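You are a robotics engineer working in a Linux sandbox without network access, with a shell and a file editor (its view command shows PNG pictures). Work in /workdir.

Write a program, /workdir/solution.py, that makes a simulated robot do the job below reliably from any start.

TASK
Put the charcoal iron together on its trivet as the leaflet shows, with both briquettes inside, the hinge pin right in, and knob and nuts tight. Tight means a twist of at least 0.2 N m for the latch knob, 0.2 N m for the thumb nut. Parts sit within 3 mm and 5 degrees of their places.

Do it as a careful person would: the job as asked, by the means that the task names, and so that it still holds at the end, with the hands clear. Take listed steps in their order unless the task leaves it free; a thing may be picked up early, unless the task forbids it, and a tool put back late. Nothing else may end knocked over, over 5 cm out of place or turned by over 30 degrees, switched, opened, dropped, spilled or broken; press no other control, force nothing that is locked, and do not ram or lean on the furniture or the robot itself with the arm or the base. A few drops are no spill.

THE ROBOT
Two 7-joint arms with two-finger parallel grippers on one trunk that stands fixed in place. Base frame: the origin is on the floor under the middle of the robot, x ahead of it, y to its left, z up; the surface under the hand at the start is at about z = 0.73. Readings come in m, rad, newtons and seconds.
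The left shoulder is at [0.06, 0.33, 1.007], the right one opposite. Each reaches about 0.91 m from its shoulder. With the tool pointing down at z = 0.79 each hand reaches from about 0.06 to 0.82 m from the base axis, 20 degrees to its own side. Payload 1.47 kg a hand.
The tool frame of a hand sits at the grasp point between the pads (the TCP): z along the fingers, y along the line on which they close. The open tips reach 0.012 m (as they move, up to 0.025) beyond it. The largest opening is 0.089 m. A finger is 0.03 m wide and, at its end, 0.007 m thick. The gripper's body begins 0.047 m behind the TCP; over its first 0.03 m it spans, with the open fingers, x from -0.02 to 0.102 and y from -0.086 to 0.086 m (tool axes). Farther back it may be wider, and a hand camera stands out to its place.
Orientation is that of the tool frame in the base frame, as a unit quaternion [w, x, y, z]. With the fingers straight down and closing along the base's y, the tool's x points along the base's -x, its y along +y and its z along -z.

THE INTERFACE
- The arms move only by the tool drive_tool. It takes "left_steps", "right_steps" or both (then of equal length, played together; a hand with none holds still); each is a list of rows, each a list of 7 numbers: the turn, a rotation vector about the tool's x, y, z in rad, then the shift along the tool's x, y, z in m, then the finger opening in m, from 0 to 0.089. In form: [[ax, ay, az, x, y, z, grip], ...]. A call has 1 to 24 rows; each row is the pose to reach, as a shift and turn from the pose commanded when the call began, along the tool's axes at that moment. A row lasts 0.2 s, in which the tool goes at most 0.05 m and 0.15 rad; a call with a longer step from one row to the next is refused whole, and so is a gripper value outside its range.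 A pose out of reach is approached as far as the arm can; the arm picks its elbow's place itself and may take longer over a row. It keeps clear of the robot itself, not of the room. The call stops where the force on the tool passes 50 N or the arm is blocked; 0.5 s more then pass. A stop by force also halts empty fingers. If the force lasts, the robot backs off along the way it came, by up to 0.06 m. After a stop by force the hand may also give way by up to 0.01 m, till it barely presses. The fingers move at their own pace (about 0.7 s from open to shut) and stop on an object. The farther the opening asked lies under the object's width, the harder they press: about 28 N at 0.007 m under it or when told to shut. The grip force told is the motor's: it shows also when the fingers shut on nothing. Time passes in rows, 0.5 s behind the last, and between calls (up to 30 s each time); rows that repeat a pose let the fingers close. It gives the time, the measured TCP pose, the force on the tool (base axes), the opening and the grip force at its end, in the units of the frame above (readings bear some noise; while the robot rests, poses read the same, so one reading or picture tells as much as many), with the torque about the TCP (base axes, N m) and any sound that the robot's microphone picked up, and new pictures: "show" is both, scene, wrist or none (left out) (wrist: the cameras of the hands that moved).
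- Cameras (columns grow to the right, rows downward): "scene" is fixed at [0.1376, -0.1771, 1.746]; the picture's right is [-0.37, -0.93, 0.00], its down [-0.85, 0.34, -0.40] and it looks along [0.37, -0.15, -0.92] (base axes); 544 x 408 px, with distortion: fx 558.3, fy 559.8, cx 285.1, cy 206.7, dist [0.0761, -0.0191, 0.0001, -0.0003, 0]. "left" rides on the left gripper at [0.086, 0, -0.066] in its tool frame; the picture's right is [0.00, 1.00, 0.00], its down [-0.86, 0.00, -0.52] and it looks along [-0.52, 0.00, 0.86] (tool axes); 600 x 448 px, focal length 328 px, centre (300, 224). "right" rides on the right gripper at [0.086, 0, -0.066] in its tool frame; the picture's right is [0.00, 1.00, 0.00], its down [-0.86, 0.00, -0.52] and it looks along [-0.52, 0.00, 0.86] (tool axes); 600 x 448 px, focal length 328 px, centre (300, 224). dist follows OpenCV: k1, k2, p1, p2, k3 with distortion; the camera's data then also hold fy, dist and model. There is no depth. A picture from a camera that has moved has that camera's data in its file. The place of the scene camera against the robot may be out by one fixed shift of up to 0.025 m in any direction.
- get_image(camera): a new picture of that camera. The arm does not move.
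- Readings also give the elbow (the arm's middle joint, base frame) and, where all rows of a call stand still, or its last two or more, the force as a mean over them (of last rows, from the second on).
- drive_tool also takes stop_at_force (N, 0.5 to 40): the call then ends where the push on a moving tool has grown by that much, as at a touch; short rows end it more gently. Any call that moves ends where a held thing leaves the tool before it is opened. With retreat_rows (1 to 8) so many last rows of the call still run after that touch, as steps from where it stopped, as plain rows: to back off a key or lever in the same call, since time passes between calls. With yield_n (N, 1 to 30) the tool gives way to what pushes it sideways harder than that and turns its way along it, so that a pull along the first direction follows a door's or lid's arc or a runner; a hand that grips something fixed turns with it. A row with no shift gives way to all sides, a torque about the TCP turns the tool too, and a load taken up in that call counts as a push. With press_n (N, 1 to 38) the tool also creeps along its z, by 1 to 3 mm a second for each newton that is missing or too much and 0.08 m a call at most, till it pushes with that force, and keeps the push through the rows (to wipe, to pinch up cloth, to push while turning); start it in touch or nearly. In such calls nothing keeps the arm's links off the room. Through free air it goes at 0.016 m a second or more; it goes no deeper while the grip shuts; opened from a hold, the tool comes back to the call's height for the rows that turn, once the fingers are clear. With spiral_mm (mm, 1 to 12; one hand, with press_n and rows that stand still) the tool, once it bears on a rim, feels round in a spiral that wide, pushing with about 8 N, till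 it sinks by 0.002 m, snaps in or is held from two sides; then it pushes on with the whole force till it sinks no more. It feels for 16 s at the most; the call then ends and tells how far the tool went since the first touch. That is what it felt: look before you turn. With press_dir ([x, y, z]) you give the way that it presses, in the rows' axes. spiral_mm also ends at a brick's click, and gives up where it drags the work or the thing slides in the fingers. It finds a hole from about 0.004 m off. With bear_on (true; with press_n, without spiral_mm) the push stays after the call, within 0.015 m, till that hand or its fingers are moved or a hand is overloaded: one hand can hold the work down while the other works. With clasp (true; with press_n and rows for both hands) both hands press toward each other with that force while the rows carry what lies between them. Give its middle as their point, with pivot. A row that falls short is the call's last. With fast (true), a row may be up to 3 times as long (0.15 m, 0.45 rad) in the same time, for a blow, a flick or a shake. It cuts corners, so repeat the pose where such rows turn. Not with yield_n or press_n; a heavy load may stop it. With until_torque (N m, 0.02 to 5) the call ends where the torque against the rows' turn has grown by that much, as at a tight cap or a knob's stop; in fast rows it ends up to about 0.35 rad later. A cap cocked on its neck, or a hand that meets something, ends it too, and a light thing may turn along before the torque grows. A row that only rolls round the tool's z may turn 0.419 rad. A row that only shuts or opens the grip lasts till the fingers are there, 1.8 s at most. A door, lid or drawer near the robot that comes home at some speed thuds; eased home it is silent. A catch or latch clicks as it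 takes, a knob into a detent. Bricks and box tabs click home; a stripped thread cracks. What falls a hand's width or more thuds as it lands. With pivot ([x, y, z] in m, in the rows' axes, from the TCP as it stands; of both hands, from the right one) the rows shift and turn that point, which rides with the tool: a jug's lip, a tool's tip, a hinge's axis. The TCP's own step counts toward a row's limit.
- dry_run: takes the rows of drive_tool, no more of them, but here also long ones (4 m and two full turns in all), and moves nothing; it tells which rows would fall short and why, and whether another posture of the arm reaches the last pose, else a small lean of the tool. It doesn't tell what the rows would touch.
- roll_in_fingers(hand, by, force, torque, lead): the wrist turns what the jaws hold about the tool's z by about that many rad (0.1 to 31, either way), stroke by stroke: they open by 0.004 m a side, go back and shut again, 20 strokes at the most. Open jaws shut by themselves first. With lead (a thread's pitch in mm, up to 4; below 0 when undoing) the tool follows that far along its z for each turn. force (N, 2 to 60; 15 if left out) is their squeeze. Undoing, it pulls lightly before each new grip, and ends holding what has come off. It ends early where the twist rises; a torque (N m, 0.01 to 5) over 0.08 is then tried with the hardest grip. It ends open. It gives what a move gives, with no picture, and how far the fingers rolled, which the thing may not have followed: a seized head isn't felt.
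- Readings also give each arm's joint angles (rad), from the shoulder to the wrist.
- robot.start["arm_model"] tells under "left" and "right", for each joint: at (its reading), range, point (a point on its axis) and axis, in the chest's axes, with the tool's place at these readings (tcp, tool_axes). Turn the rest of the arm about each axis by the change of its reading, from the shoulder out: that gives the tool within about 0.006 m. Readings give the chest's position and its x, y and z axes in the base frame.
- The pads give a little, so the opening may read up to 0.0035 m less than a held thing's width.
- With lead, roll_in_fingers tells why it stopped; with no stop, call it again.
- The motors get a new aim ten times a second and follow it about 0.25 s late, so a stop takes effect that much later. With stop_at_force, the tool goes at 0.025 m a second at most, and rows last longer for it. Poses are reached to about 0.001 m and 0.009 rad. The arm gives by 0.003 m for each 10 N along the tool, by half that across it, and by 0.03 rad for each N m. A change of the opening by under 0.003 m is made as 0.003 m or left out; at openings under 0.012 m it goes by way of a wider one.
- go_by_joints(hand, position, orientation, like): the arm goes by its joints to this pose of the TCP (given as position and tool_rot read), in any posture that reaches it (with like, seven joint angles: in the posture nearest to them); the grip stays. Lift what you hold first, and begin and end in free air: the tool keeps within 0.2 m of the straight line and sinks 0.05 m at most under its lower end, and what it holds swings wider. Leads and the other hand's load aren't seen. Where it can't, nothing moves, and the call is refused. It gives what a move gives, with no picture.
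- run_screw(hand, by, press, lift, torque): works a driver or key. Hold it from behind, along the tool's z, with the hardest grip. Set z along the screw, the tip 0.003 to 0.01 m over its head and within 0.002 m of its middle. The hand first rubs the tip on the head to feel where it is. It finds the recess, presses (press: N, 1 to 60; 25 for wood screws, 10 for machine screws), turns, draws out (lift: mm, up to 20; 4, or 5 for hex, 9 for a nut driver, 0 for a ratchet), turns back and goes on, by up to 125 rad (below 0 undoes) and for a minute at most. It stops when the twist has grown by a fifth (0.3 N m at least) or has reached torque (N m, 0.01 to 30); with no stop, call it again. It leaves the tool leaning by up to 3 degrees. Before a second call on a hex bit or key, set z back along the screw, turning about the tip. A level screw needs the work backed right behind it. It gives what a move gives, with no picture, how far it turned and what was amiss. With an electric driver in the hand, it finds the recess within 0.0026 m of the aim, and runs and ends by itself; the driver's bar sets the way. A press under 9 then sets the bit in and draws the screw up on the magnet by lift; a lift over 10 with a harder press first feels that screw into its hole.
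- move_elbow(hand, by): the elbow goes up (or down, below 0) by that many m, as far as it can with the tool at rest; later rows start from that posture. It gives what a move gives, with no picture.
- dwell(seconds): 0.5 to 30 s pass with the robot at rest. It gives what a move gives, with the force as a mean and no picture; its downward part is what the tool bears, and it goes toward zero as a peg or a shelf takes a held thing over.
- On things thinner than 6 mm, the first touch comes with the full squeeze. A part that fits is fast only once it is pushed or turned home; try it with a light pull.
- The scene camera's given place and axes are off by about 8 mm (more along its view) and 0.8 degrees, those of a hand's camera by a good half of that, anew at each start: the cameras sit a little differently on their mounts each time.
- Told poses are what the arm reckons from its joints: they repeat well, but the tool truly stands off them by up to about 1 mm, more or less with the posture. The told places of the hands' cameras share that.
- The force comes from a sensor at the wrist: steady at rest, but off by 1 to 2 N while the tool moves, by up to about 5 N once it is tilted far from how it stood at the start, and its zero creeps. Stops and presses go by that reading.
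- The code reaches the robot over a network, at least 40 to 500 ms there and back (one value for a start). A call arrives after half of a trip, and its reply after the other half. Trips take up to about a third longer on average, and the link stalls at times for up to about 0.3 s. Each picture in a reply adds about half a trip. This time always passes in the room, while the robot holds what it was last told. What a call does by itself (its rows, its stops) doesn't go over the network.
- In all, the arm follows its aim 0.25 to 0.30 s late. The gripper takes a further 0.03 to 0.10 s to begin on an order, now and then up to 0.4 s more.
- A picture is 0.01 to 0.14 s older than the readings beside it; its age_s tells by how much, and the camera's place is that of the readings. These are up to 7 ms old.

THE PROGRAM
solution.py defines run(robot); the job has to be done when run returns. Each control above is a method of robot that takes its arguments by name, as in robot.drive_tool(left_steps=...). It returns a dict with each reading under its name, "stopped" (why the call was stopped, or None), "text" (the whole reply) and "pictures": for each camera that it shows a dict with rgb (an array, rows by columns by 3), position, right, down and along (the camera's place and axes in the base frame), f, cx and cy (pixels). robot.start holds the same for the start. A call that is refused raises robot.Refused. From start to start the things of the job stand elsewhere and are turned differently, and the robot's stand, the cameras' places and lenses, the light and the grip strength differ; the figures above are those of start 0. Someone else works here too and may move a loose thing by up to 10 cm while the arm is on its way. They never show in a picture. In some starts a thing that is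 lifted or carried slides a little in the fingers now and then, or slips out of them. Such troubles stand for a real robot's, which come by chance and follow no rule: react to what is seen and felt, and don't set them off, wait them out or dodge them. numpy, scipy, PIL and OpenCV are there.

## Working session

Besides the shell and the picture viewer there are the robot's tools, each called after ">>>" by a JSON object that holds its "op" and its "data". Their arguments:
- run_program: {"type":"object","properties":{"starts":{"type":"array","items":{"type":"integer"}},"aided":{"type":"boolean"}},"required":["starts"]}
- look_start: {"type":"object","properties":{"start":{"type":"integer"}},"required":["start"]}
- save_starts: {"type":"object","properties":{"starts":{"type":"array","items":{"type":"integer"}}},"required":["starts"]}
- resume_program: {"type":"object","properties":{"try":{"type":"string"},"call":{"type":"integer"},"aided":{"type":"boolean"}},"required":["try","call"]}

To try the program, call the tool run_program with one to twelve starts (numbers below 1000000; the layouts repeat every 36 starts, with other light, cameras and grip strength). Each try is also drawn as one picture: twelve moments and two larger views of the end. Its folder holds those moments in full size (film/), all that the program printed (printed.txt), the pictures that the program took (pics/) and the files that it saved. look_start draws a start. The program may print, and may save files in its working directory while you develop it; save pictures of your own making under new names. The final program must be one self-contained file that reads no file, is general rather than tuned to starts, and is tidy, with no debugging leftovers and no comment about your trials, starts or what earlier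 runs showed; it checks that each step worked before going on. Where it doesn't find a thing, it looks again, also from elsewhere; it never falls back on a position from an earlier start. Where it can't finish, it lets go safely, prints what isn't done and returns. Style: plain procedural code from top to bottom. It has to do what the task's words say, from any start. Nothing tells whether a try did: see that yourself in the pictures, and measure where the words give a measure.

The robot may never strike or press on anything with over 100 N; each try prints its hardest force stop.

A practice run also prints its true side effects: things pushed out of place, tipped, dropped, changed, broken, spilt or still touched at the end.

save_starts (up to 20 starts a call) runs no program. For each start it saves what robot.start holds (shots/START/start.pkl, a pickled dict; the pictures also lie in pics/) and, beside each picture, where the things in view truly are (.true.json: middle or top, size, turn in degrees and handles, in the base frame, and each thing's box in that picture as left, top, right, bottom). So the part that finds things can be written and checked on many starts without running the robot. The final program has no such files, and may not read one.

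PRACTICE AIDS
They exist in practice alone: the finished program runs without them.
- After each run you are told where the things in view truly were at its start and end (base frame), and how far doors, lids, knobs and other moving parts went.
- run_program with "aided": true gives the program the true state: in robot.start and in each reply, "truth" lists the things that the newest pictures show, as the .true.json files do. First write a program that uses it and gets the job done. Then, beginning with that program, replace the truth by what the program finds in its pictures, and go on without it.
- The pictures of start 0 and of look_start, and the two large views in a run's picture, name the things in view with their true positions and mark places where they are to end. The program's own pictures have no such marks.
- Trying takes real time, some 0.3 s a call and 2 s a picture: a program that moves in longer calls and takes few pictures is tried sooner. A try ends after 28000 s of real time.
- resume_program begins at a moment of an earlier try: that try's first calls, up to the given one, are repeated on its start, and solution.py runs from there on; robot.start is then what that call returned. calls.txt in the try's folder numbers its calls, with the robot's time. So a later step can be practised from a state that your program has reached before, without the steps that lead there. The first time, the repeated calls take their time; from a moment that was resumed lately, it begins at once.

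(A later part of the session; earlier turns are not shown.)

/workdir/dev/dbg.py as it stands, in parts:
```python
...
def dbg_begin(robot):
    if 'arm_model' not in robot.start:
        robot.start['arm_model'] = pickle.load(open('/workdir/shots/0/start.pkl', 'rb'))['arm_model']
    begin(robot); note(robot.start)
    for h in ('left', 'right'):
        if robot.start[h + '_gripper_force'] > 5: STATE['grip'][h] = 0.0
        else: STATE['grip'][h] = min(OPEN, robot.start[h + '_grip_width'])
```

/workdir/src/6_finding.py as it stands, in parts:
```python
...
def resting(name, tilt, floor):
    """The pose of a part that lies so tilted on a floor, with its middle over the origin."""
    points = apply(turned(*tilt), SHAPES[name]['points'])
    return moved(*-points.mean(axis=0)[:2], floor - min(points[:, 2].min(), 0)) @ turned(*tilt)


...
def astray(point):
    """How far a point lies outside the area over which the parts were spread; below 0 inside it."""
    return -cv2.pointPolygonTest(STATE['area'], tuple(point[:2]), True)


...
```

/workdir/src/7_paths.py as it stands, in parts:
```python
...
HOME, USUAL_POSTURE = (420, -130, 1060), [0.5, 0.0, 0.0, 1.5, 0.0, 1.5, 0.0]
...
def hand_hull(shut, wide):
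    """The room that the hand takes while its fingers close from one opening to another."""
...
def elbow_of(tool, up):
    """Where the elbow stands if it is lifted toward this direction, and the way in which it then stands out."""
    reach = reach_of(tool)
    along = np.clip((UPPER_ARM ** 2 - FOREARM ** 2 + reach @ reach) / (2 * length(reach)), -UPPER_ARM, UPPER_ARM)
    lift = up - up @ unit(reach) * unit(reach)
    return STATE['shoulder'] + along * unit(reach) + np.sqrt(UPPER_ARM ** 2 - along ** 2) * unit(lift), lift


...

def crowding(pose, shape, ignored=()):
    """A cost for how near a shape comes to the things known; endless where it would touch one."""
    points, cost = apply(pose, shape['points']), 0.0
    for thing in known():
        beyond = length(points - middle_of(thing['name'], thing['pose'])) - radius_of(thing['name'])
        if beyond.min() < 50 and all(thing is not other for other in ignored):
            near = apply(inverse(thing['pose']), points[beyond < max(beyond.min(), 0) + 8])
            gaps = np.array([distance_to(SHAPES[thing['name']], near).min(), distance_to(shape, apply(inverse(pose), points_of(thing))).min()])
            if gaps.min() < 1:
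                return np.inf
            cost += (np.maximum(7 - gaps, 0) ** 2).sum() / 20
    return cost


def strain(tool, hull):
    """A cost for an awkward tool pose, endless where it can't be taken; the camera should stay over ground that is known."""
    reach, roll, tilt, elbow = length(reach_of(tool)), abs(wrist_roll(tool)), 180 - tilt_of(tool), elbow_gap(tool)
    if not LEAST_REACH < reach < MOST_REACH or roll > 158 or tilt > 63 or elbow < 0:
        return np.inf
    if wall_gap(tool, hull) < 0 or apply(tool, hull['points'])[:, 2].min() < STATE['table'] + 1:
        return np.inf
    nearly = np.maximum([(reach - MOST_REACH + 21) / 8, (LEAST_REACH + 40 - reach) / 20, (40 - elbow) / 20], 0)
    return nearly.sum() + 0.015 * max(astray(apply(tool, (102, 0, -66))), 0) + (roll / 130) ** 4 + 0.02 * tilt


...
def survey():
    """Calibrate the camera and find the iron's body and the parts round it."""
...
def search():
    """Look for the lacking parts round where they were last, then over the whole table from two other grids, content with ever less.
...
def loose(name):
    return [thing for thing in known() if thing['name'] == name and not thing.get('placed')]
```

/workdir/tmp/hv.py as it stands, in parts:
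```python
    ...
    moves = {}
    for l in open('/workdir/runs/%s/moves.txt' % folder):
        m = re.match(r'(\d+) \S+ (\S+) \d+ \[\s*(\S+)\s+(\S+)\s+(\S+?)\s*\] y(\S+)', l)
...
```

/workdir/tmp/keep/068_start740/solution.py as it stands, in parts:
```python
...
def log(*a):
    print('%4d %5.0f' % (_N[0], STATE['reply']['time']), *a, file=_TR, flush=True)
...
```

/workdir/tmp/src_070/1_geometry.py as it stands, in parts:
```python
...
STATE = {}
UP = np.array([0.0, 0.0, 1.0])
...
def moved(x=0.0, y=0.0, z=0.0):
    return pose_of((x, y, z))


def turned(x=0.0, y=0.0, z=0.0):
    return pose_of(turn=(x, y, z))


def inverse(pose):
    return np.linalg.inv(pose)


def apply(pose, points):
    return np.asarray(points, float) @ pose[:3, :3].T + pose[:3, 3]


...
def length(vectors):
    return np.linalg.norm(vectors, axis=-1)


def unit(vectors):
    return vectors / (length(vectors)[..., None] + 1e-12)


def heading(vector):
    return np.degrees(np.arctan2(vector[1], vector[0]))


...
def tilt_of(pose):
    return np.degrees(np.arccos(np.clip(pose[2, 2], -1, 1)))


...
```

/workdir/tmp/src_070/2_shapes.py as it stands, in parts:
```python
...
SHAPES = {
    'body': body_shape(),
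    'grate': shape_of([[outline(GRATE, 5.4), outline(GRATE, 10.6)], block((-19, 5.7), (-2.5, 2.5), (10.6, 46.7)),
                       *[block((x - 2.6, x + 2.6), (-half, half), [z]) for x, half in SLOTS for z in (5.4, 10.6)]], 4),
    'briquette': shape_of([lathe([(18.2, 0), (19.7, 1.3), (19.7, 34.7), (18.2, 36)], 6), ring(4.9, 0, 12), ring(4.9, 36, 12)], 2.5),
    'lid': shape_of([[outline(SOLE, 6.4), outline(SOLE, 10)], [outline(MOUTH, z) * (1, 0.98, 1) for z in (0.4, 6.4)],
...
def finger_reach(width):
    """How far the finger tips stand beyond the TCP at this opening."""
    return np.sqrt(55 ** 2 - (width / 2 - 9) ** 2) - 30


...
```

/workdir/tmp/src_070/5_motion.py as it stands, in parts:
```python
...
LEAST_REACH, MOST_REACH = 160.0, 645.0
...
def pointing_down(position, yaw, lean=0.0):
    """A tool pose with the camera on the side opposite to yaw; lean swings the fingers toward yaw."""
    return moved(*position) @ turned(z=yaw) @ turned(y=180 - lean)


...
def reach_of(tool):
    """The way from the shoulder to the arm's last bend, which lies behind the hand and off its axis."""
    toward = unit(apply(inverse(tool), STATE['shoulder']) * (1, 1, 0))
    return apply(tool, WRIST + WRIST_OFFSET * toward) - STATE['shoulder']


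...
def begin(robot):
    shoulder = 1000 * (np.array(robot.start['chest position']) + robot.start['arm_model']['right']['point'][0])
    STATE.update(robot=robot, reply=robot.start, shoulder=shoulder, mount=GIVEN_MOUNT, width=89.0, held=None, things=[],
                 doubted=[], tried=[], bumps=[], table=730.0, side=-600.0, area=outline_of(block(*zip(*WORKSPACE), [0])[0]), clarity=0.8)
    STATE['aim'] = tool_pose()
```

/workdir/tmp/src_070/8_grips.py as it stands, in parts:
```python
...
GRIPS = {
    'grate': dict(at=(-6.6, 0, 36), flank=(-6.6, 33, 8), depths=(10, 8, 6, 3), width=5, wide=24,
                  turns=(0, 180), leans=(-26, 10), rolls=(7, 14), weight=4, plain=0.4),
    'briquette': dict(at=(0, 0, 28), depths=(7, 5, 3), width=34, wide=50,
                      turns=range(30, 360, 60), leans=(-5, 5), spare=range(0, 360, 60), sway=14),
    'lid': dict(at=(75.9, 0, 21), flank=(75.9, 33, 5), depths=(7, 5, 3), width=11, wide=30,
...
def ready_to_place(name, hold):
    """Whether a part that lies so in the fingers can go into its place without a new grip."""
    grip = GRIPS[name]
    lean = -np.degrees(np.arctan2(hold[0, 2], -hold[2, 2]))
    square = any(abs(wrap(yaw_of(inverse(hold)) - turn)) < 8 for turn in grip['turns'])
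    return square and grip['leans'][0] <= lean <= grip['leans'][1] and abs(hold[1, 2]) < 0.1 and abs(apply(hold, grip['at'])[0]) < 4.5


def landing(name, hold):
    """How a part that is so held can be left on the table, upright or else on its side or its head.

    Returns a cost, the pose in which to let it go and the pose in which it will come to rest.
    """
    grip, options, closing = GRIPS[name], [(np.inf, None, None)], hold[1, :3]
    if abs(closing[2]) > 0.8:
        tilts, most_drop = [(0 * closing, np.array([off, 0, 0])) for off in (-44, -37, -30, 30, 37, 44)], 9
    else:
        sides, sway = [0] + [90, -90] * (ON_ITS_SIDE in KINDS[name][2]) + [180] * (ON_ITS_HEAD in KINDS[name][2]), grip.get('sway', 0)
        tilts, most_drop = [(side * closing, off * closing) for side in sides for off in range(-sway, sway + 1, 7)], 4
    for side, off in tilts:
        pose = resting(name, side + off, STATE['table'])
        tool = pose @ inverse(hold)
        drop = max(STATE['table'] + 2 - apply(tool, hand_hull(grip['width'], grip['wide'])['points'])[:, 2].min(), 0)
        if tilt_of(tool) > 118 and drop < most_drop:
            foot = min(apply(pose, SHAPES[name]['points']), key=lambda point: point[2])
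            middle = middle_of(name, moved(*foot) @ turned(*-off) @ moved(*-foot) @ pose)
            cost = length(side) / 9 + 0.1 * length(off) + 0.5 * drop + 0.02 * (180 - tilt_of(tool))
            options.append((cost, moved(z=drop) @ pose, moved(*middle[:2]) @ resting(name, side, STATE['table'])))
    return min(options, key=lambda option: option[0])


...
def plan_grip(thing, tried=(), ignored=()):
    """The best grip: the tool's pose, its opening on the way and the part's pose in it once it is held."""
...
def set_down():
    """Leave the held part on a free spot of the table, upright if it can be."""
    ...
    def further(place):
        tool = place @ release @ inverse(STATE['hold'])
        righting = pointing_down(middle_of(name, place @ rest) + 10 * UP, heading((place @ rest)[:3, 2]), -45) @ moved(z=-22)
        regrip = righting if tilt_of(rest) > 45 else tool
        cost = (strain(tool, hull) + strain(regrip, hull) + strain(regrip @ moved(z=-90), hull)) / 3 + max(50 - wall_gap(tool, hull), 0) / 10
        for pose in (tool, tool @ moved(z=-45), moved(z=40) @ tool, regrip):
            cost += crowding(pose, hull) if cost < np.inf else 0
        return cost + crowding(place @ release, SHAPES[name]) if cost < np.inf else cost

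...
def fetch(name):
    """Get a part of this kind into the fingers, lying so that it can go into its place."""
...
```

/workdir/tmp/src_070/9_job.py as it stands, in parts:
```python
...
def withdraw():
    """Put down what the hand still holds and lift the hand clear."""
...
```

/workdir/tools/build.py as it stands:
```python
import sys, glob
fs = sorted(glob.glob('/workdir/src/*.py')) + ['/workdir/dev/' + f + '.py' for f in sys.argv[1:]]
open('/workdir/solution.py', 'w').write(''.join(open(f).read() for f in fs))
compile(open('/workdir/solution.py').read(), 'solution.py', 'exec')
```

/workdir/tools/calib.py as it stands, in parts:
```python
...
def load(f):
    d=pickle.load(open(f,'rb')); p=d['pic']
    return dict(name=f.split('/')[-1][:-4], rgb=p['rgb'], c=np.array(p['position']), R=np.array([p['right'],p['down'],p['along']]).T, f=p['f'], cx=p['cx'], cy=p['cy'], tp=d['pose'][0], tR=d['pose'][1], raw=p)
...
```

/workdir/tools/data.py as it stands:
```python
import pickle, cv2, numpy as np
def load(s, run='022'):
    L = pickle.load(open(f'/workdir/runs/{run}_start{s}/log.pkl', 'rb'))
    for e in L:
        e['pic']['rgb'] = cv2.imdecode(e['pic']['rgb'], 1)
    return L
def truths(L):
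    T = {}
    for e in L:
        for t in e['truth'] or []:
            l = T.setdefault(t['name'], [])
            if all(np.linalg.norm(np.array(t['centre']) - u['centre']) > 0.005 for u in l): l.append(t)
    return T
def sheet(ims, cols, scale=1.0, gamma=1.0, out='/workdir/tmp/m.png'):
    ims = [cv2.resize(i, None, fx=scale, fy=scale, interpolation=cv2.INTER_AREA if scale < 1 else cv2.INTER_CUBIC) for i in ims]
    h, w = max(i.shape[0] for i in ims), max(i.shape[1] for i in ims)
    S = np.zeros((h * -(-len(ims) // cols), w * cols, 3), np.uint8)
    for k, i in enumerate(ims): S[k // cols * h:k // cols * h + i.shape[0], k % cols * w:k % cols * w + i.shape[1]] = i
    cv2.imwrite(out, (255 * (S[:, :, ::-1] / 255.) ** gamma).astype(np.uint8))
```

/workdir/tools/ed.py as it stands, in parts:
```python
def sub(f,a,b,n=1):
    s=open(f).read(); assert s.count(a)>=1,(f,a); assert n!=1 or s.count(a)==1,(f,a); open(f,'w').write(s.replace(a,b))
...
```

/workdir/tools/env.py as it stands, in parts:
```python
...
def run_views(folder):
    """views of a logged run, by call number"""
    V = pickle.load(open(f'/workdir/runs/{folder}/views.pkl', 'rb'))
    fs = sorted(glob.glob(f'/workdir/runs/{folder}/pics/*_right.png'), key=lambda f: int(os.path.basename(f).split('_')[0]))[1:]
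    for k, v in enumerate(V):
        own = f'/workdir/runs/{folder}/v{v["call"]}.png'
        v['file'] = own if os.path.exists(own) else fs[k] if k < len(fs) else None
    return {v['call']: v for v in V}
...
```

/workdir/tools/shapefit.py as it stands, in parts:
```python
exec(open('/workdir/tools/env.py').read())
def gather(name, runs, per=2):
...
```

```bash
cd /workdir; export OMP_NUM_THREADS=1 OPENBLAS_NUM_THREADS=1; cat > tools/righting.py <<'E'
"""how many pick-ups the planner needs to get a lying part ready, with noise in the pose and the hold"""
__name__='x'
exec(open('/workdir/tools/mkbench.py').read())
R=np.random.default_rng(int(sys.argv[1]))
CASES=dict(knob90=('knob',(0,90,0)),knob123=('knob',(0,123,0)),knob62=('knob',(0,62,0)),nut90=('nut',(0,90,0)),nut180=('nut',(0,180,0)),briq90=('briquette',(0,90,0)),pillar90=('pillar',(0,90,0)),handle90=('handle',(90,0,0)))
class Done(Exception): pass
def travel(goal,width=None): STATE['aim']=goal
def feel(goal,*a): return 0
def shift(*a,**k): pass
def let_go(*a): STATE['held']=None
for case in sys.argv[2].split(','):
  name,tilt=CASES[case]; out=[]
  for trial in range(int(sys.argv[3])):
    B=pickle.load(open('/workdir/tmp/bench/%s.pkl'%R.choice(['1009','1013','1019','1026','1033','1040','925']),'rb')); STATE.update(B['state']); STATE.update(bumps=[],width=40,aim=pointing_down(HOME,180),held=None)
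    base=[t for t in STATE['things'] if t['name']!=name]; lo,hi=STATE['area'][:,0].min(axis=0),STATE['area'][:,0].max(axis=0)
    while True:
        c=R.uniform(lo,hi); pose=moved(*c)@turned(z=R.uniform(0,360))@resting(name,tilt,STATE['table'])
        if name in('knob','briquette'):   # lie on a flat
            pose=min((moved(*c)@turned(z=heading(pose[:3,2]))@turned(*tilt)@turned(z=s) for s in (0,30)),key=lambda P:np.ptp(apply(P,SHAPES[name]['points'])[:,2])); pose=moved(z=STATE['table']-apply(pose,SHAPES[name]['points'])[:,2].min())@pose
        STATE['things']=base
        if astray(c)<0 and crowding(moved(z=0)@pose,SHAPES[name])<3: break
    t=dict(name=name,pose=pose,score=1); STATE['things']=base+[t]; story=[]
    for k in range(5):
        t['pose']=moved(z=R.normal(0,0.6))@t['pose']
        p=plan_grip(t)
        if not p: story.append('none'); break
        h=p['hold']; lean=-np.degrees(np.arctan2(h[0,2],-h[2,2])); at=apply(h,GRIPS[name]['at']); g=finger_reach(GRIPS[name]['width'])-at[2]
        if ready_to_place(name,h): story.append('ok'); break
        hold=moved(R.normal(0,.6),0,R.normal(0,.5))@h; STATE.update(held=t,hold=hold); l=landing(name,hold)
        try: set_down()
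        except Setback: story.append('noroom'); break
        drop=apply(l[1],SHAPES[name]['points'])[:,2].min()-STATE['table']
        story.append('T%.0f L%.0f a%.0f d%.0f>%.0f/T%.0f/%.1f'%(180-tilt_of(p['tool']),lean,at[0],g,tilt_of(t['pose']),180-tilt_of(STATE['aim']),drop))
        if tilt_of(t['pose'])>45 and name in('knob','briquette'):
            P=t['pose']; P=min((P@turned(z=s) for s in (0,30)),key=lambda P:np.ptp(apply(P,SHAPES[name]['points'])[:,2])); t['pose']=moved(z=STATE['table']-apply(P,SHAPES[name]['points'])[:,2].min())@P
    print(case,len(story),' | '.join(story),flush=True)
E
(timeout 550 python3 tools/righting.py 1 knob90,knob123,briq90 6 > tmp/o1 2>&1 & timeout 550 python3 tools/righting.py 2 nut90,nut180,pillar90 6 > tmp/o2 2>&1; wait); cat tmp/o1 tmp/o2
```

```text
knob90 1 none
knob90 3 T15 L75 a-11 d7>90/T15/0.0 | T55 L35 a-6 d3>0/T21/0.9 | ok
knob90 3 T0 L-90 a0 d7>90/T0/0.0 | T55 L35 a-6 d3>0/T21/0.6 | ok
knob90 1 none
knob90 2 T55 L35 a-6 d3>0/T21/0.4 | ok
knob90 3 T30 L-60 a11 d7>90/T30/0.0 | T55 L35 a-6 d3>0/T21/0.7 | ok
knob123 3 T2 L125 a11 d7>90/T35/0.0 | T55 L35 a-6 d3>0/T21/0.4 | ok
knob123 5 T43 L90 a-11 d3>90/T0/0.0 | T45 L45 a-11 d7>90/T45/0.0 | T45 L45 a-11 d7>90/T45/0.0 | T45 L45 a-11 d7>90/T45/0.0 | T45 L45 a-11 d7>90/T45/0.0
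knob123 3 T33 L90 a-6 d7>90/T0/0.0 | T30 L-60 a0 d3>0/T46/3.9 | ok
knob123 3 T2 L125 a11 d7>90/T35/0.0 | T55 L35 a-6 d3>0/T21/0.8 | ok
knob123 3 T2 L125 a11 d7>90/T35/0.0 | T55 L35 a-6 d3>0/T21/0.4 | ok
knob123 3 T2 L125 a11 d7>90/T35/0.0 | T55 L35 a-6 d3>0/T21/0.3 | ok
briq90 2 T55 L35 a-6 d7>0/T35/0.0 | ok
briq90 2 T55 L35 a-6 d7>0/T35/0.0 | ok
briq90 2 T30 L-60 a0 d7>0/T60/0.0 | ok
briq90 2 T15 L-75 a0 d7>0/T61/0.0 | ok
briq90 1 none
briq90 2 T55 L35 a-11 d3>0/T35/0.0 | ok
nut90 3 T30 L-90 a0 d0>90/T0/0.0 | T55 L35 a-6 d2>0/T21/0.7 | ok
nut90 1 none
nut90 3 T0 L90 a-11 d6>90/T0/0.0 | T45 L45 a-0 d-0>0/T31/0.0 | ok
nut90 3 T15 L90 a0 d4>90/T0/0.0 | T45 L45 a0 d0>0/T31/0.0 | ok
nut90 2 T15 L-75 a-11 d4>0/T61/0.0 | ok
nut90 1 none
nut180 3 T45 L135 a-11 d-0>90/T31/2.8 | T55 L35 a-6 d2>0/T21/1.2 | ok
nut180 3 T45 L135 a-11 d-0>90/T31/1.8 | T45 L45 a0 d0>0/T31/0.1 | ok
nut180 4 T35 L-145 a11 d0>180/T35/0.0 | T45 L135 a-11 d0>90/T31/2.0 | T45 L45 a-0 d-0>0/T31/0.1 | ok
nut180 3 T45 L135 a-11 d0>90/T31/2.1 | T55 L35 a-6 d2>0/T21/1.4 | ok
nut180 4 T18 L-162 a6 d0>180/T18/0.2 | T55 L125 a-11 d0>90/T21/0.0 | T45 L45 a-0 d-0>0/T31/0.0 | ok
nut180 3 T55 L125 a-11 d-0>90/T21/0.0 | T55 L35 a-11 d0>0/T21/1.1 | ok
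pillar90 3 T0 L90 a0 d8>90/T0/0.6 | T55 L35 a-11 d6>0/T35/0.0 | ok
pillar90 2 T55 L35 a-11 d3>0/T35/0.0 | ok
pillar90 2 T30 L-60 a6 d3>0/T60/0.0 | ok
pillar90 2 T45 L45 a-11 d6>0/T45/0.0 | ok
pillar90 2 T55 L35 a-11 d6>0/T35/0.0 | ok
pillar90 2 T45 L45 a-11 d6>0/T45/0.0 | ok
```

```bash
cd /workdir; export OMP_NUM_THREADS=1; cat > tmp/bend.py <<'E'
exec(open('/workdir/tools/env.py').read())
import re
S=pickle.load(open('/workdir/shots/0/start.pkl','rb')); print(np.degrees(S['arm_model']['right']['range']))
STATE['shoulder']=1000*(np.array(S['chest position'])+S['arm_model']['right']['point'][0])
def wrist_bend(tool):
    forearm = unit(STATE['shoulder'] + reach_of(tool) - elbow_of(tool, UP)[0])
    inward = np.cross(forearm, unit(np.cross(UP, reach_of(tool))))
    return np.degrees(np.arctan2(-tool[:3, 2] @ inward, tool[:3, 2] @ forearm))
rows=[]
for f in glob.glob('/workdir/runs/*/views.pkl'):
    m=f.replace('views.pkl','moves.txt')
    if not os.path.exists(m) or f<'/workdir/runs/035': continue
    J={}
    for l in open(m):
        g=re.search(r' j(\S+)',l); e=re.search(r' el(\S+)/',l)
        if g and e: J[int(l.split()[0])]=[float(x) for x in g[1].split(',')]+[float(e[1])]
    try: V=pickle.load(open(f,'rb'))
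    except Exception: continue
    for v in V:
        if v['call'] in J: rows.append([wrist_bend(v['tool']),180-tilt_of(v['tool']),length(reach_of(v['tool'])),*J[v['call']]])
rows=np.array(rows); print(len(rows))
for lo in range(-60,150,15):
    r=rows[(rows[:,0]>=lo)&(rows[:,0]<lo+15)]
    if len(r): print(lo,len(r),'j6',np.percentile(r[:,8],[0,10,50,90,100]),'|j5|',np.percentile(abs(r[:,7]),[50,90,100]),'|elbow|',np.percentile(abs(r[:,10]),[50,90,100]),'tilt',np.percentile(r[:,1],[0,50,100]))
E
python3 tmp/bend.py
```

```text
[[-175.  175.]
 [-116.  118.]
 [-175.  175.]
 [  -3.  181.]
 [-175.  175.]
 [ -95.  178.]
 [-175.  175.]]
8467
-60 1 j6 [24. 24. 24. 24. 24.] |j5| [151. 151. 151.] |elbow| [297. 297. 297.] tilt [59.19 59.19 59.19]
-45 8 j6 [-63.  -57.4 -51.5 -17.   60. ] |j5| [ 32.5  65.1 126. ] |elbow| [157.  237.6 239. ] tilt [45.14 46.32 63.46]
-30 29 j6 [-50.  -42.4 -32.   52.   70. ] |j5| [ 48.  151.4 156. ] |elbow| [ 81. 252. 259.] tilt [35.7  44.83 59.65]
-15 40 j6 [-37.  -28.4  -2.   56.1  97. ] |j5| [ 88.  120.1 132. ] |elbow| [ 64.  244.4 267. ] tilt [24.08 44.7  62.94]
0 49 j6 [-39.   -8.4   5.   52.6 100. ] |j5| [ 68.   98.2 113. ] |elbow| [ 32. 206. 246.] tilt [16.79 42.93 63.29]
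15 65 j6 [ 4.  7. 19. 57. 88.] |j5| [ 39.   81.2 100. ] |elbow| [ 14.  136.6 248. ] tilt [11.82 29.3  65.08]
30 2709 j6 [-50.  20.  26.  35.  91.] |j5| [ 19.  37. 148.] |elbow| [ 21.  89. 290.] tilt [ 0.   30.96 68.49]
45 2013 j6 [-57.  35.  43.  47.  77.] |j5| [  9.  39. 155.] |elbow| [ 21.  92. 245.] tilt [ 0.    0.34 66.65]
60 2760 j6 [-65.  49.  54.  62. 118.] |j5| [  6.  23. 153.] |elbow| [ 20.  91. 289.] tilt [ 0.    0.47 62.55]
75 728 j6 [-82.  63.  67.  74.  98.] |j5| [  4.  26. 167.] |elbow| [ 10.  87. 253.] tilt [ 0.    0.46 62.67]
90 42 j6 [-95.  -95.   83.5  99.9 108. ] |j5| [ 29. 175. 176.] |elbow| [ 41.   95.7 217. ] tilt [ 0.16 29.56 62.86]
105 20 j6 [ 93.   95.7 103.5 115.1 123. ] |j5| [30.5 61.3 82. ] |elbow| [ 23.5  72.5 124. ] tilt [20.62 38.64 63.12]
120 2 j6 [118.  118.2 119.  119.8 120. ] |j5| [48.5 57.7 60. ] |elbow| [29.  47.4 52. ] tilt [57.45 59.6  61.75]
```

```bash
cd /workdir; export OMP_NUM_THREADS=1 OPENBLAS_NUM_THREADS=1; python3 - <<'E'
import sys; sys.path.insert(0,'tools')
from ed import *
sub('src/8_grips.py',"for off in range(-sway, sway + 1, 7)], 4\n","for off in range(-sway, sway + 1, 7)], 4 + sway / 4\n")
sub('src/7_paths.py','''def crowding(pose''','''def wrist_bend(tool):
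    """Degrees by which the tool is bent down from the forearm while the elbow is up; near 0 the arm swings about."""
    forearm = unit(STATE['shoulder'] + reach_of(tool) - elbow_of(tool, UP)[0])
    downward = np.cross(unit(np.cross(UP, reach_of(tool))), forearm)
    return heading((tool[:3, 2] @ forearm, tool[:3, 2] @ downward))


def crowding(pose''')
sub('src/7_paths.py',"(LEAST_REACH + 40 - reach) / 20, (40 - elbow) / 20], 0)","(LEAST_REACH + 40 - reach) / 20, (40 - elbow) / 20, (25 - wrist_bend(tool)) / 12], 0)")
s=open('tools/righting.py').read()
s=s.replace("""'T%.0f L%.0f a%.0f d%.0f>%.0f/T%.0f/%.1f'%(180-tilt_of(p['tool']),""","""'b%.0f T%.0f L%.0f a%.0f d%.0f>%.0f/b%.0f T%.0f/%.1f'%(wrist_bend(p['tool']),180-tilt_of(p['tool']),""").replace("tilt_of(t['pose']),180-tilt_of(STATE['aim'])","tilt_of(t['pose']),wrist_bend(STATE['aim']),180-tilt_of(STATE['aim'])")
s=s.replace("if name in('knob','briquette'):   # lie","if name in('briquette',):   # lie").replace("and name in('knob','briquette'):","and name in('briquette',):")
open('tools/righting.py','w').write(s)
E
(timeout 570 python3 tools/righting.py 1 knob90,knob123,briq90 8 > tmp/o1 2>&1 & timeout 570 python3 tools/righting.py 2 nut90,nut180,pillar90 8 > tmp/o2 2>&1; wait); cat tmp/o1 tmp/o2
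```

```text
knob90 1 none
knob90 3 b45 T0 L90 a0 d7>90/b37 T0/0.0 | b-3 T55 L35 a-6 d3>0/b37 T21/0.9 | ok
knob90 3 b69 T0 L-90 a-6 d7>90/b42 T0/0.0 | b57 T55 L35 a-6 d3>0/b69 T21/0.6 | ok
knob90 1 none
knob90 2 b9 T55 L35 a-6 d3>0/b72 T21/0.4 | ok
knob90 2 b68 T15 L-75 a-6 d3>0/b23 T61/0.7 | ok
knob90 2 b71 T15 L-75 a-11 d3>0/b23 T61/0.0 | ok
knob90 2 b22 T55 L35 a-11 d3>0/b72 T21/2.9 | ok
knob123 3 b26 T48 L75 a-6 d7>90/b37 T15/0.0 | b47 T55 L35 a-6 d3>0/b66 T21/0.8 | ok
knob123 3 b64 T25 L-125 a6 d3>90/b45 T21/0.0 | b60 T55 L35 a-6 d7>0/b47 T21/4.7 | ok
knob123 3 b-9 T33 L90 a-11 d7>90/b43 T0/0.0 | b37 T55 L35 a-11 d3>0/b50 T21/2.2 | ok
knob123 3 b36 T25 L-125 a0 d3>90/b76 T35/0.8 | b-0 T55 L35 a-6 d3>0/b37 T21/0.9 | ok
knob123 3 b2 T33 L90 a0 d5>90/b37 T0/0.0 | b14 T55 L35 a-6 d3>0/b47 T21/0.0 | ok
knob123 3 b83 T33 L-90 a6 d7>90/b37 T0/0.0 | b54 T55 L35 a-6 d3>0/b37 T21/1.1 | ok
knob123 3 b38 T2 L-125 a-6 d5>90/b80 T35/0.2 | b10 T55 L35 a-11 d3>0/b77 T21/3.4 | ok
knob123 3 b85 T33 L-90 a6 d7>90/b40 T0/0.0 | b67 T55 L35 a-11 d3>0/b72 T21/3.3 | ok
briq90 2 b16 T55 L35 a-11 d5>0/b86 T35/0.0 | ok
briq90 2 b15 T30 L-60 a6 d7>0/b26 T60/0.0 | ok
briq90 2 b55 T15 L-75 a0 d7>0/b30 T61/0.0 | ok
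briq90 2 b81 T45 L45 a-11 d7>0/b94 T38/0.0 | ok
briq90 2 b6 T55 L35 a-6 d7>0/b93 T35/0.0 | ok
briq90 2 b56 T15 L-75 a6 d7>0/b25 T61/0.0 | ok
briq90 2 b54 T55 L35 a-6 d7>0/b92 T35/0.0 | ok
briq90 2 b88 T55 L35 a-6 d7>0/b90 T35/0.0 | ok
nut90 3 b75 T30 L-90 a0 d0>90/b43 T0/0.0 | b77 T55 L35 a-6 d2>0/b50 T21/0.7 | ok
nut90 1 none
nut90 3 b49 T0 L90 a-11 d6>90/b44 T0/0.0 | b26 T55 L35 a-6 d2>0/b71 T21/1.0 | ok
nut90 3 b68 T15 L90 a0 d4>90/b56 T0/0.0 | b56 T55 L35 a-6 d2>0/b84 T21/1.2 | ok
nut90 2 b14 T15 L-75 a-11 d4>0/b56 T61/0.0 | ok
nut90 1 none
nut90 3 b34 T0 L90 a0 d6>90/b37 T0/0.0 | b-0 T55 L35 a-6 d2>0/b37 T21/1.2 | ok
nut90 3 b-2 T33 L-60 a6 d0>90/b40 T30/0.0 | b45 T55 L35 a-6 d2>0/b73 T21/1.6 | ok
nut180 3 b81 T35 L-145 a11 d0>90/b104 T41/6.0 | b6 T56 L35 a-11 d0>0/b84 T21/0.5 | ok
nut180 3 b24 T45 L135 a-11 d0>90/b64 T31/2.1 | b31 T55 L35 a-6 d2>0/b63 T21/1.4 | ok
nut180 3 b72 T18 L-162 a6 d0>90/b28 T58/7.3 | b90 T45 L45 a-6 d4>0/b88 T31/5.9 | ok
nut180 3 b31 T45 L135 a-11 d0>90/b72 T31/2.4 | b2 T55 L35 a-6 d2>0/b37 T21/1.5 | ok
nut180 4 b52 T0 L-180 a-11 d4>180/b37 T0/1.0 | b25 T45 L135 a-11 d0>90/b64 T31/2.0 | b31 T55 L35 a-6 d2>0/b63 T21/0.6 | ok
nut180 3 b21 T55 L125 a-11 d0>90/b53 T21/0.0 | b54 T55 L35 a-0 d0>0/b66 T35/1.1 | ok
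nut180 3 b77 T35 L-145 a11 d0>90/b90 T41/6.4 | b39 T55 L35 a-6 d2>0/b69 T21/0.9 | ok
nut180 3 b24 T45 L135 a-11 d0>90/b79 T31/2.7 | b39 T55 L35 a-6 d2>0/b69 T21/1.5 | ok
pillar90 3 b51 T0 L-90 a-6 d8>90/b36 T0/1.4 | b57 T55 L35 a-11 d8>0/b68 T35/0.0 | ok
pillar90 2 b-29 T45 L45 a-11 d3>0/b106 T45/0.0 | ok
pillar90 2 b46 T55 L35 a-11 d6>0/b47 T35/0.0 | ok
pillar90 2 b86 T55 L35 a-11 d6>0/b73 T35/0.0 | ok
pillar90 3 b56 T15 L90 a0 d3>90/b43 T0/0.0 | b40 T55 L35 a-11 d6>0/b86 T35/0.0 | ok
pillar90 2 b24 T55 L35 a-11 d8>0/b92 T35/0.0 | ok
pillar90 2 b100 T45 L45 a-11 d6>0/b108 T45/0.0 | ok
pillar90 3 b34 T0 L90 a0 d8>90/b36 T0/0.2 | b4 T45 L45 a-11 d3>0/b95 T45/0.0 | ok
```

```bash
cd /workdir; python3 - <<'E'
import sys; sys.path.insert(0,'tools')
from ed import *
sub('src/8_grips.py',"heading((place @ rest)[:3, 2]), -45)","heading((place @ rest)[:3, 2]), -55)")
E
cat > dev/topple.py <<'E'

import random
_R = random.Random(os.getpid() + int(time.time()))
_PICKS = [0]
_pick2 = pick_up
def pick_up(thing, plan):
    _PICKS[0] += 1
    _pick2(thing, plan)
def _topple():
    global landing, cheapest
    L, C = landing, cheapest
    for sign in (1, -1):
        def fake(name, hold):
            closing = hold[1, :3]
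            pose = resting(name, sign * 56 * closing, STATE['table']); tool = pose @ inverse(hold)
            drop = max(STATE['table'] + 2 - apply(tool, hand_hull(GRIPS[name]['width'], GRIPS[name]['wide'])['points'])[:, 2].min(), 0)
            return (0, moved(z=drop) @ pose, resting(name, sign * 90 * closing, STATE['table'])) if drop < 14 else (np.inf, None, None)
        landing, cheapest = fake, lambda options, further: C([(c + 12 * _R.random(), o) for c, o in options], further)
        try:
            part = STATE['held']; set_down(); return part
        except Setback as e: log('topple', e)
        finally: landing, cheapest = L, C
def run(robot):
    begin(robot); survey(); STATE['setbacks'] = 0
    first = loose('nut')[0]; first['placed'] = True
    for k, name in enumerate(['knob'] * 4 + ['nut'] * 4):
        for topple in ((True, False) if k in (3, 7) else (True,)):
            _PICKS[0] = 0; notes = []
            for _ in range(6):
                try: fetch(name); break
                except Setback as e: notes.append(str(e))
            print(name, 'picks', _PICKS[0], 'held' if STATE['held'] else 'NOT HELD', notes); log('#### fetched', name, _PICKS[0])
            pickle.dump(_V, open('views.pkl', 'wb'))
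            if STATE['held']:
                try: _topple() if topple else set_down()
                except Setback as e: print('put', e)
            log('#### toppled')
    withdraw()
E
python3 tools/build.py log topple
```

```text
(no output)
```

>>> {"op": "run_program", "data": {"starts": [961,3,14], "aided": true}}

```text
start 961: the program ran to its end; ended at 1268 s after 524 calls; force stops 0; side effects: none; picture: runs/074_start961/film.png
truly, at the start (base frame, m): fire grate middle [0.557, -0.091, 0.754], turned -3.0 degrees; charcoal briquette middle [0.418, -0.041, 0.748], turned 34.0 degrees; charcoal briquette middle [0.389, -0.17, 0.748], turned 133.0 degrees; iron lid middle [0.657, -0.376, 0.783], turned 104.0 degrees; hinge pin middle [0.538, -0.57, 0.746], turned -90.0 degrees; handle pillar middle [0.375, -0.313, 0.758], turned 139.0 degrees; handle pillar middle [0.487, -0.619, 0.758], turned -74.0 degrees; wooden handle middle [0.341, -0.483, 0.743], turned -101.0 degrees; latch knob middle [0.411, -0.554, 0.741], turned 32.0 degrees; thumb nut middle [0.409, -0.413, 0.737], turned -36.0 degrees; thumb nut middle [0.414, -0.468, 0.737], turned 101.0 degrees; pressure screw middle [0.555, 0.065, 0.767], turned -90.0 degrees; wing nut middle [0.485, 0.095, 0.749], turned -90.0 degrees; crank middle [0.372, 0.13, 0.741], turned 0.0 degrees; charcoal iron body middle [0.51, -0.293, 0.791], turned -90.0 degrees; spacer tube middle [0.63, 0.05, 0.764], turned -90.0 degrees
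truly, at the end (base frame, m): fire grate middle [0.557, -0.091, 0.754], turned -3.0 degrees; charcoal briquette middle [0.418, -0.041, 0.748], turned 34.0 degrees; charcoal briquette middle [0.391, -0.17, 0.748], turned 133.0 degrees; iron lid middle [0.657, -0.376, 0.783], turned 104.0 degrees; hinge pin middle [0.538, -0.57, 0.746], turned -90.0 degrees; handle pillar middle [0.375, -0.313, 0.758], turned 139.0 degrees; handle pillar middle [0.487, -0.619, 0.758], turned -74.0 degrees; wooden handle middle [0.341, -0.483, 0.743], turned -101.0 degrees; latch knob middle [0.391, -0.529, 0.745], turned -89.0 degrees; thumb nut middle [0.415, -0.378, 0.737], turned 34.0 degrees; thumb nut middle [0.414, -0.468, 0.737], turned 101.0 degrees; charcoal iron body middle [0.51, -0.293, 0.791], turned -90.0 degrees; lower roller middle [0.454, 0.426, 0.759], turned -180.0 degrees; wing nut middle [0.485, 0.18, 0.749], turned -90.0 degrees; crank middle [0.372, 0.13, 0.741], turned 0.0 degrees; thick washer middle [0.565, 0.195, 0.749], turned -90.0 degrees
knob picks 3 held []
knob picks 1 held ["it isn't where it was"]
knob picks 1 held ["it isn't where it was"]
knob picks 1 held ["it isn't where it was"]
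knob picks 2 held ["it isn't where it was"]
nut picks 1 held []
nut picks 1 held []
nut picks 1 held []
nut picks 1 held ["it isn't where it was"]
nut picks 1 held ["it isn't where it was"]

start 3: the program ran to its end; ended at 839 s after 465 calls; force stops 0; side effects: none; picture: runs/074_start3/film.png
truly, at the start (base frame, m): fire grate middle [0.485, -0.032, 0.754], turned 85.0 degrees; charcoal briquette middle [0.375, -0.089, 0.748], turned 170.0 degrees; charcoal briquette middle [0.309, -0.067, 0.748], turned 110.0 degrees; iron lid middle [0.63, -0.217, 0.783], turned -91.0 degrees; hinge pin middle [0.487, -0.52, 0.746], turned -90.0 degrees; handle pillar middle [0.541, -0.333, 0.758], turned 69.0 degrees; handle pillar middle [0.574, -0.495, 0.758], turned 40.0 degrees; wooden handle middle [0.324, -0.334, 0.743], turned 34.0 degrees; latch knob middle [0.406, -0.505, 0.753], turned -19.0 degrees; thumb nut middle [0.486, -0.396, 0.745], turned 75.0 degrees; thumb nut middle [0.471, -0.451, 0.745], turned -62.0 degrees; pressure screw middle [0.505, 0.115, 0.767], turned -90.0 degrees; charcoal iron body middle [0.46, -0.243, 0.791], turned -90.0 degrees; wing nut middle [0.435, 0.145, 0.749], turned -90.0 degrees; spacer tube middle [0.58, 0.1, 0.764], turned -90.0 degrees; crank middle [0.322, 0.18, 0.741], turned 0.0 degrees
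truly, at the end (base frame, m): fire grate middle [0.485, -0.032, 0.754], turned 85.0 degrees; charcoal briquette middle [0.375, -0.089, 0.748], turned 170.0 degrees; charcoal briquette middle [0.309, -0.067, 0.748], turned 110.0 degrees; iron lid middle [0.63, -0.217, 0.783], turned -91.0 degrees; hinge pin middle [0.487, -0.52, 0.746], turned -90.0 degrees; handle pillar middle [0.541, -0.333, 0.758], turned 69.0 degrees; handle pillar middle [0.574, -0.495, 0.758], turned 40.0 degrees; wooden handle middle [0.324, -0.334, 0.743], turned 34.0 degrees; latch knob middle [0.337, -0.165, 0.745], turned 30.0 degrees; thumb nut middle [0.562, -0.09, 0.737], turned -60.0 degrees; thumb nut middle [0.471, -0.451, 0.745], turned -62.0 degrees; charcoal iron body middle [0.46, -0.243, 0.791], turned -90.0 degrees; spacer tube middle [0.58, 0.1, 0.764], turned -90.0 degrees; pressure screw middle [0.505, 0.115, 0.767], turned -90.0 degrees; leaflet middle [0.805, -0.14, 0.863], turned -92.0 degrees; spacer tube middle [0.58, 0.15, 0.764], turned -90.0 degrees
knob picks 1 held []
knob picks 1 held ["it isn't where it was"]
knob picks 1 held ["it isn't where it was"]
knob picks 1 held ["it isn't where it was"]
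knob picks 1 held ["it isn't where it was"]
nut picks 1 held []
nut picks 1 held ["it isn't where it was"]
nut picks 1 held ["it isn't where it was"]
nut picks 1 held ["it isn't where it was"]
nut picks 2 held ["it isn't where it was"]

start 14: the program ran to its end; ended at 1131 s after 507 calls; force stops 0; side effects: none; picture: runs/074_start14/film.png
truly, at the start (base frame, m): fire grate middle [0.529, -0.087, 0.754], turned -165.0 degrees; charcoal briquette middle [0.358, -0.018, 0.748], turned 61.0 degrees; charcoal briquette middle [0.332, -0.113, 0.748], turned 152.0 degrees; iron lid middle [0.582, -0.29, 0.783], turned -91.0 degrees; hinge pin middle [0.487, -0.57, 0.746], turned -90.0 degrees; handle pillar middle [0.285, -0.39, 0.758], turned 41.0 degrees; handle pillar middle [0.342, -0.541, 0.758], turned -3.0 degrees; wooden handle middle [0.535, -0.625, 0.743], turned -9.0 degrees; latch knob middle [0.42, -0.495, 0.753], turned -112.0 degrees; thumb nut middle [0.437, -0.443, 0.745], turned 1.0 degrees; thumb nut middle [0.572, -0.462, 0.737], turned 110.0 degrees; charcoal iron body middle [0.46, -0.293, 0.791], turned -90.0 degrees; pressure screw middle [0.505, 0.065, 0.767], turned -90.0 degrees; wing nut middle [0.435, 0.095, 0.749], turned -90.0 degrees; spacer tube middle [0.58, 0.05, 0.764], turned -90.0 degrees; crank middle [0.322, 0.13, 0.741], turned 0.0 degrees
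truly, at the end (base frame, m): fire grate middle [0.529, -0.087, 0.754], turned -165.0 degrees; charcoal briquette middle [0.358, -0.018, 0.748], turned 61.0 degrees; charcoal briquette middle [0.332, -0.113, 0.748], turned 152.0 degrees; iron lid middle [0.582, -0.29, 0.783], turned -91.0 degrees; hinge pin middle [0.487, -0.57, 0.746], turned -90.0 degrees; handle pillar middle [0.285, -0.39, 0.758], turned 41.0 degrees; handle pillar middle [0.342, -0.541, 0.758], turned -3.0 degrees; wooden handle middle [0.535, -0.625, 0.743], turned -9.0 degrees; latch knob middle [0.35, -0.198, 0.745], turned -150.0 degrees; thumb nut middle [0.437, -0.443, 0.745], turned 1.0 degrees; thumb nut middle [0.35, -0.398, 0.737], turned -52.0 degrees; charcoal iron body middle [0.46, -0.293, 0.791], turned -90.0 degrees; upper roller middle [0.324, 0.44, 0.759], turned 180.0 degrees; lower roller middle [0.404, 0.425, 0.759], turned 180.0 degrees; wing nut middle [0.435, 0.18, 0.749], turned -90.0 degrees; thick washer middle [0.515, 0.195, 0.749], turned -90.0 degrees
knob picks 1 held []
knob picks 3 held ["it isn't where it was", 'the hand met something on its way down', 'the hand met something on its way down', 'the hand met something on its way down', 'it slipped out of the fingers']
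knob picks 1 held ["it isn't where it was"]
knob picks 1 held ["it isn't where it was"]
knob picks 1 held ["it isn't where it was"]
nut picks 1 held []
nut picks 1 held ["it isn't where it was"]
nut picks 1 held []
nut picks 1 held ["it isn't where it was"]
nut picks 1 held ["it isn't where it was"]
put it slipped out of the fingers
```

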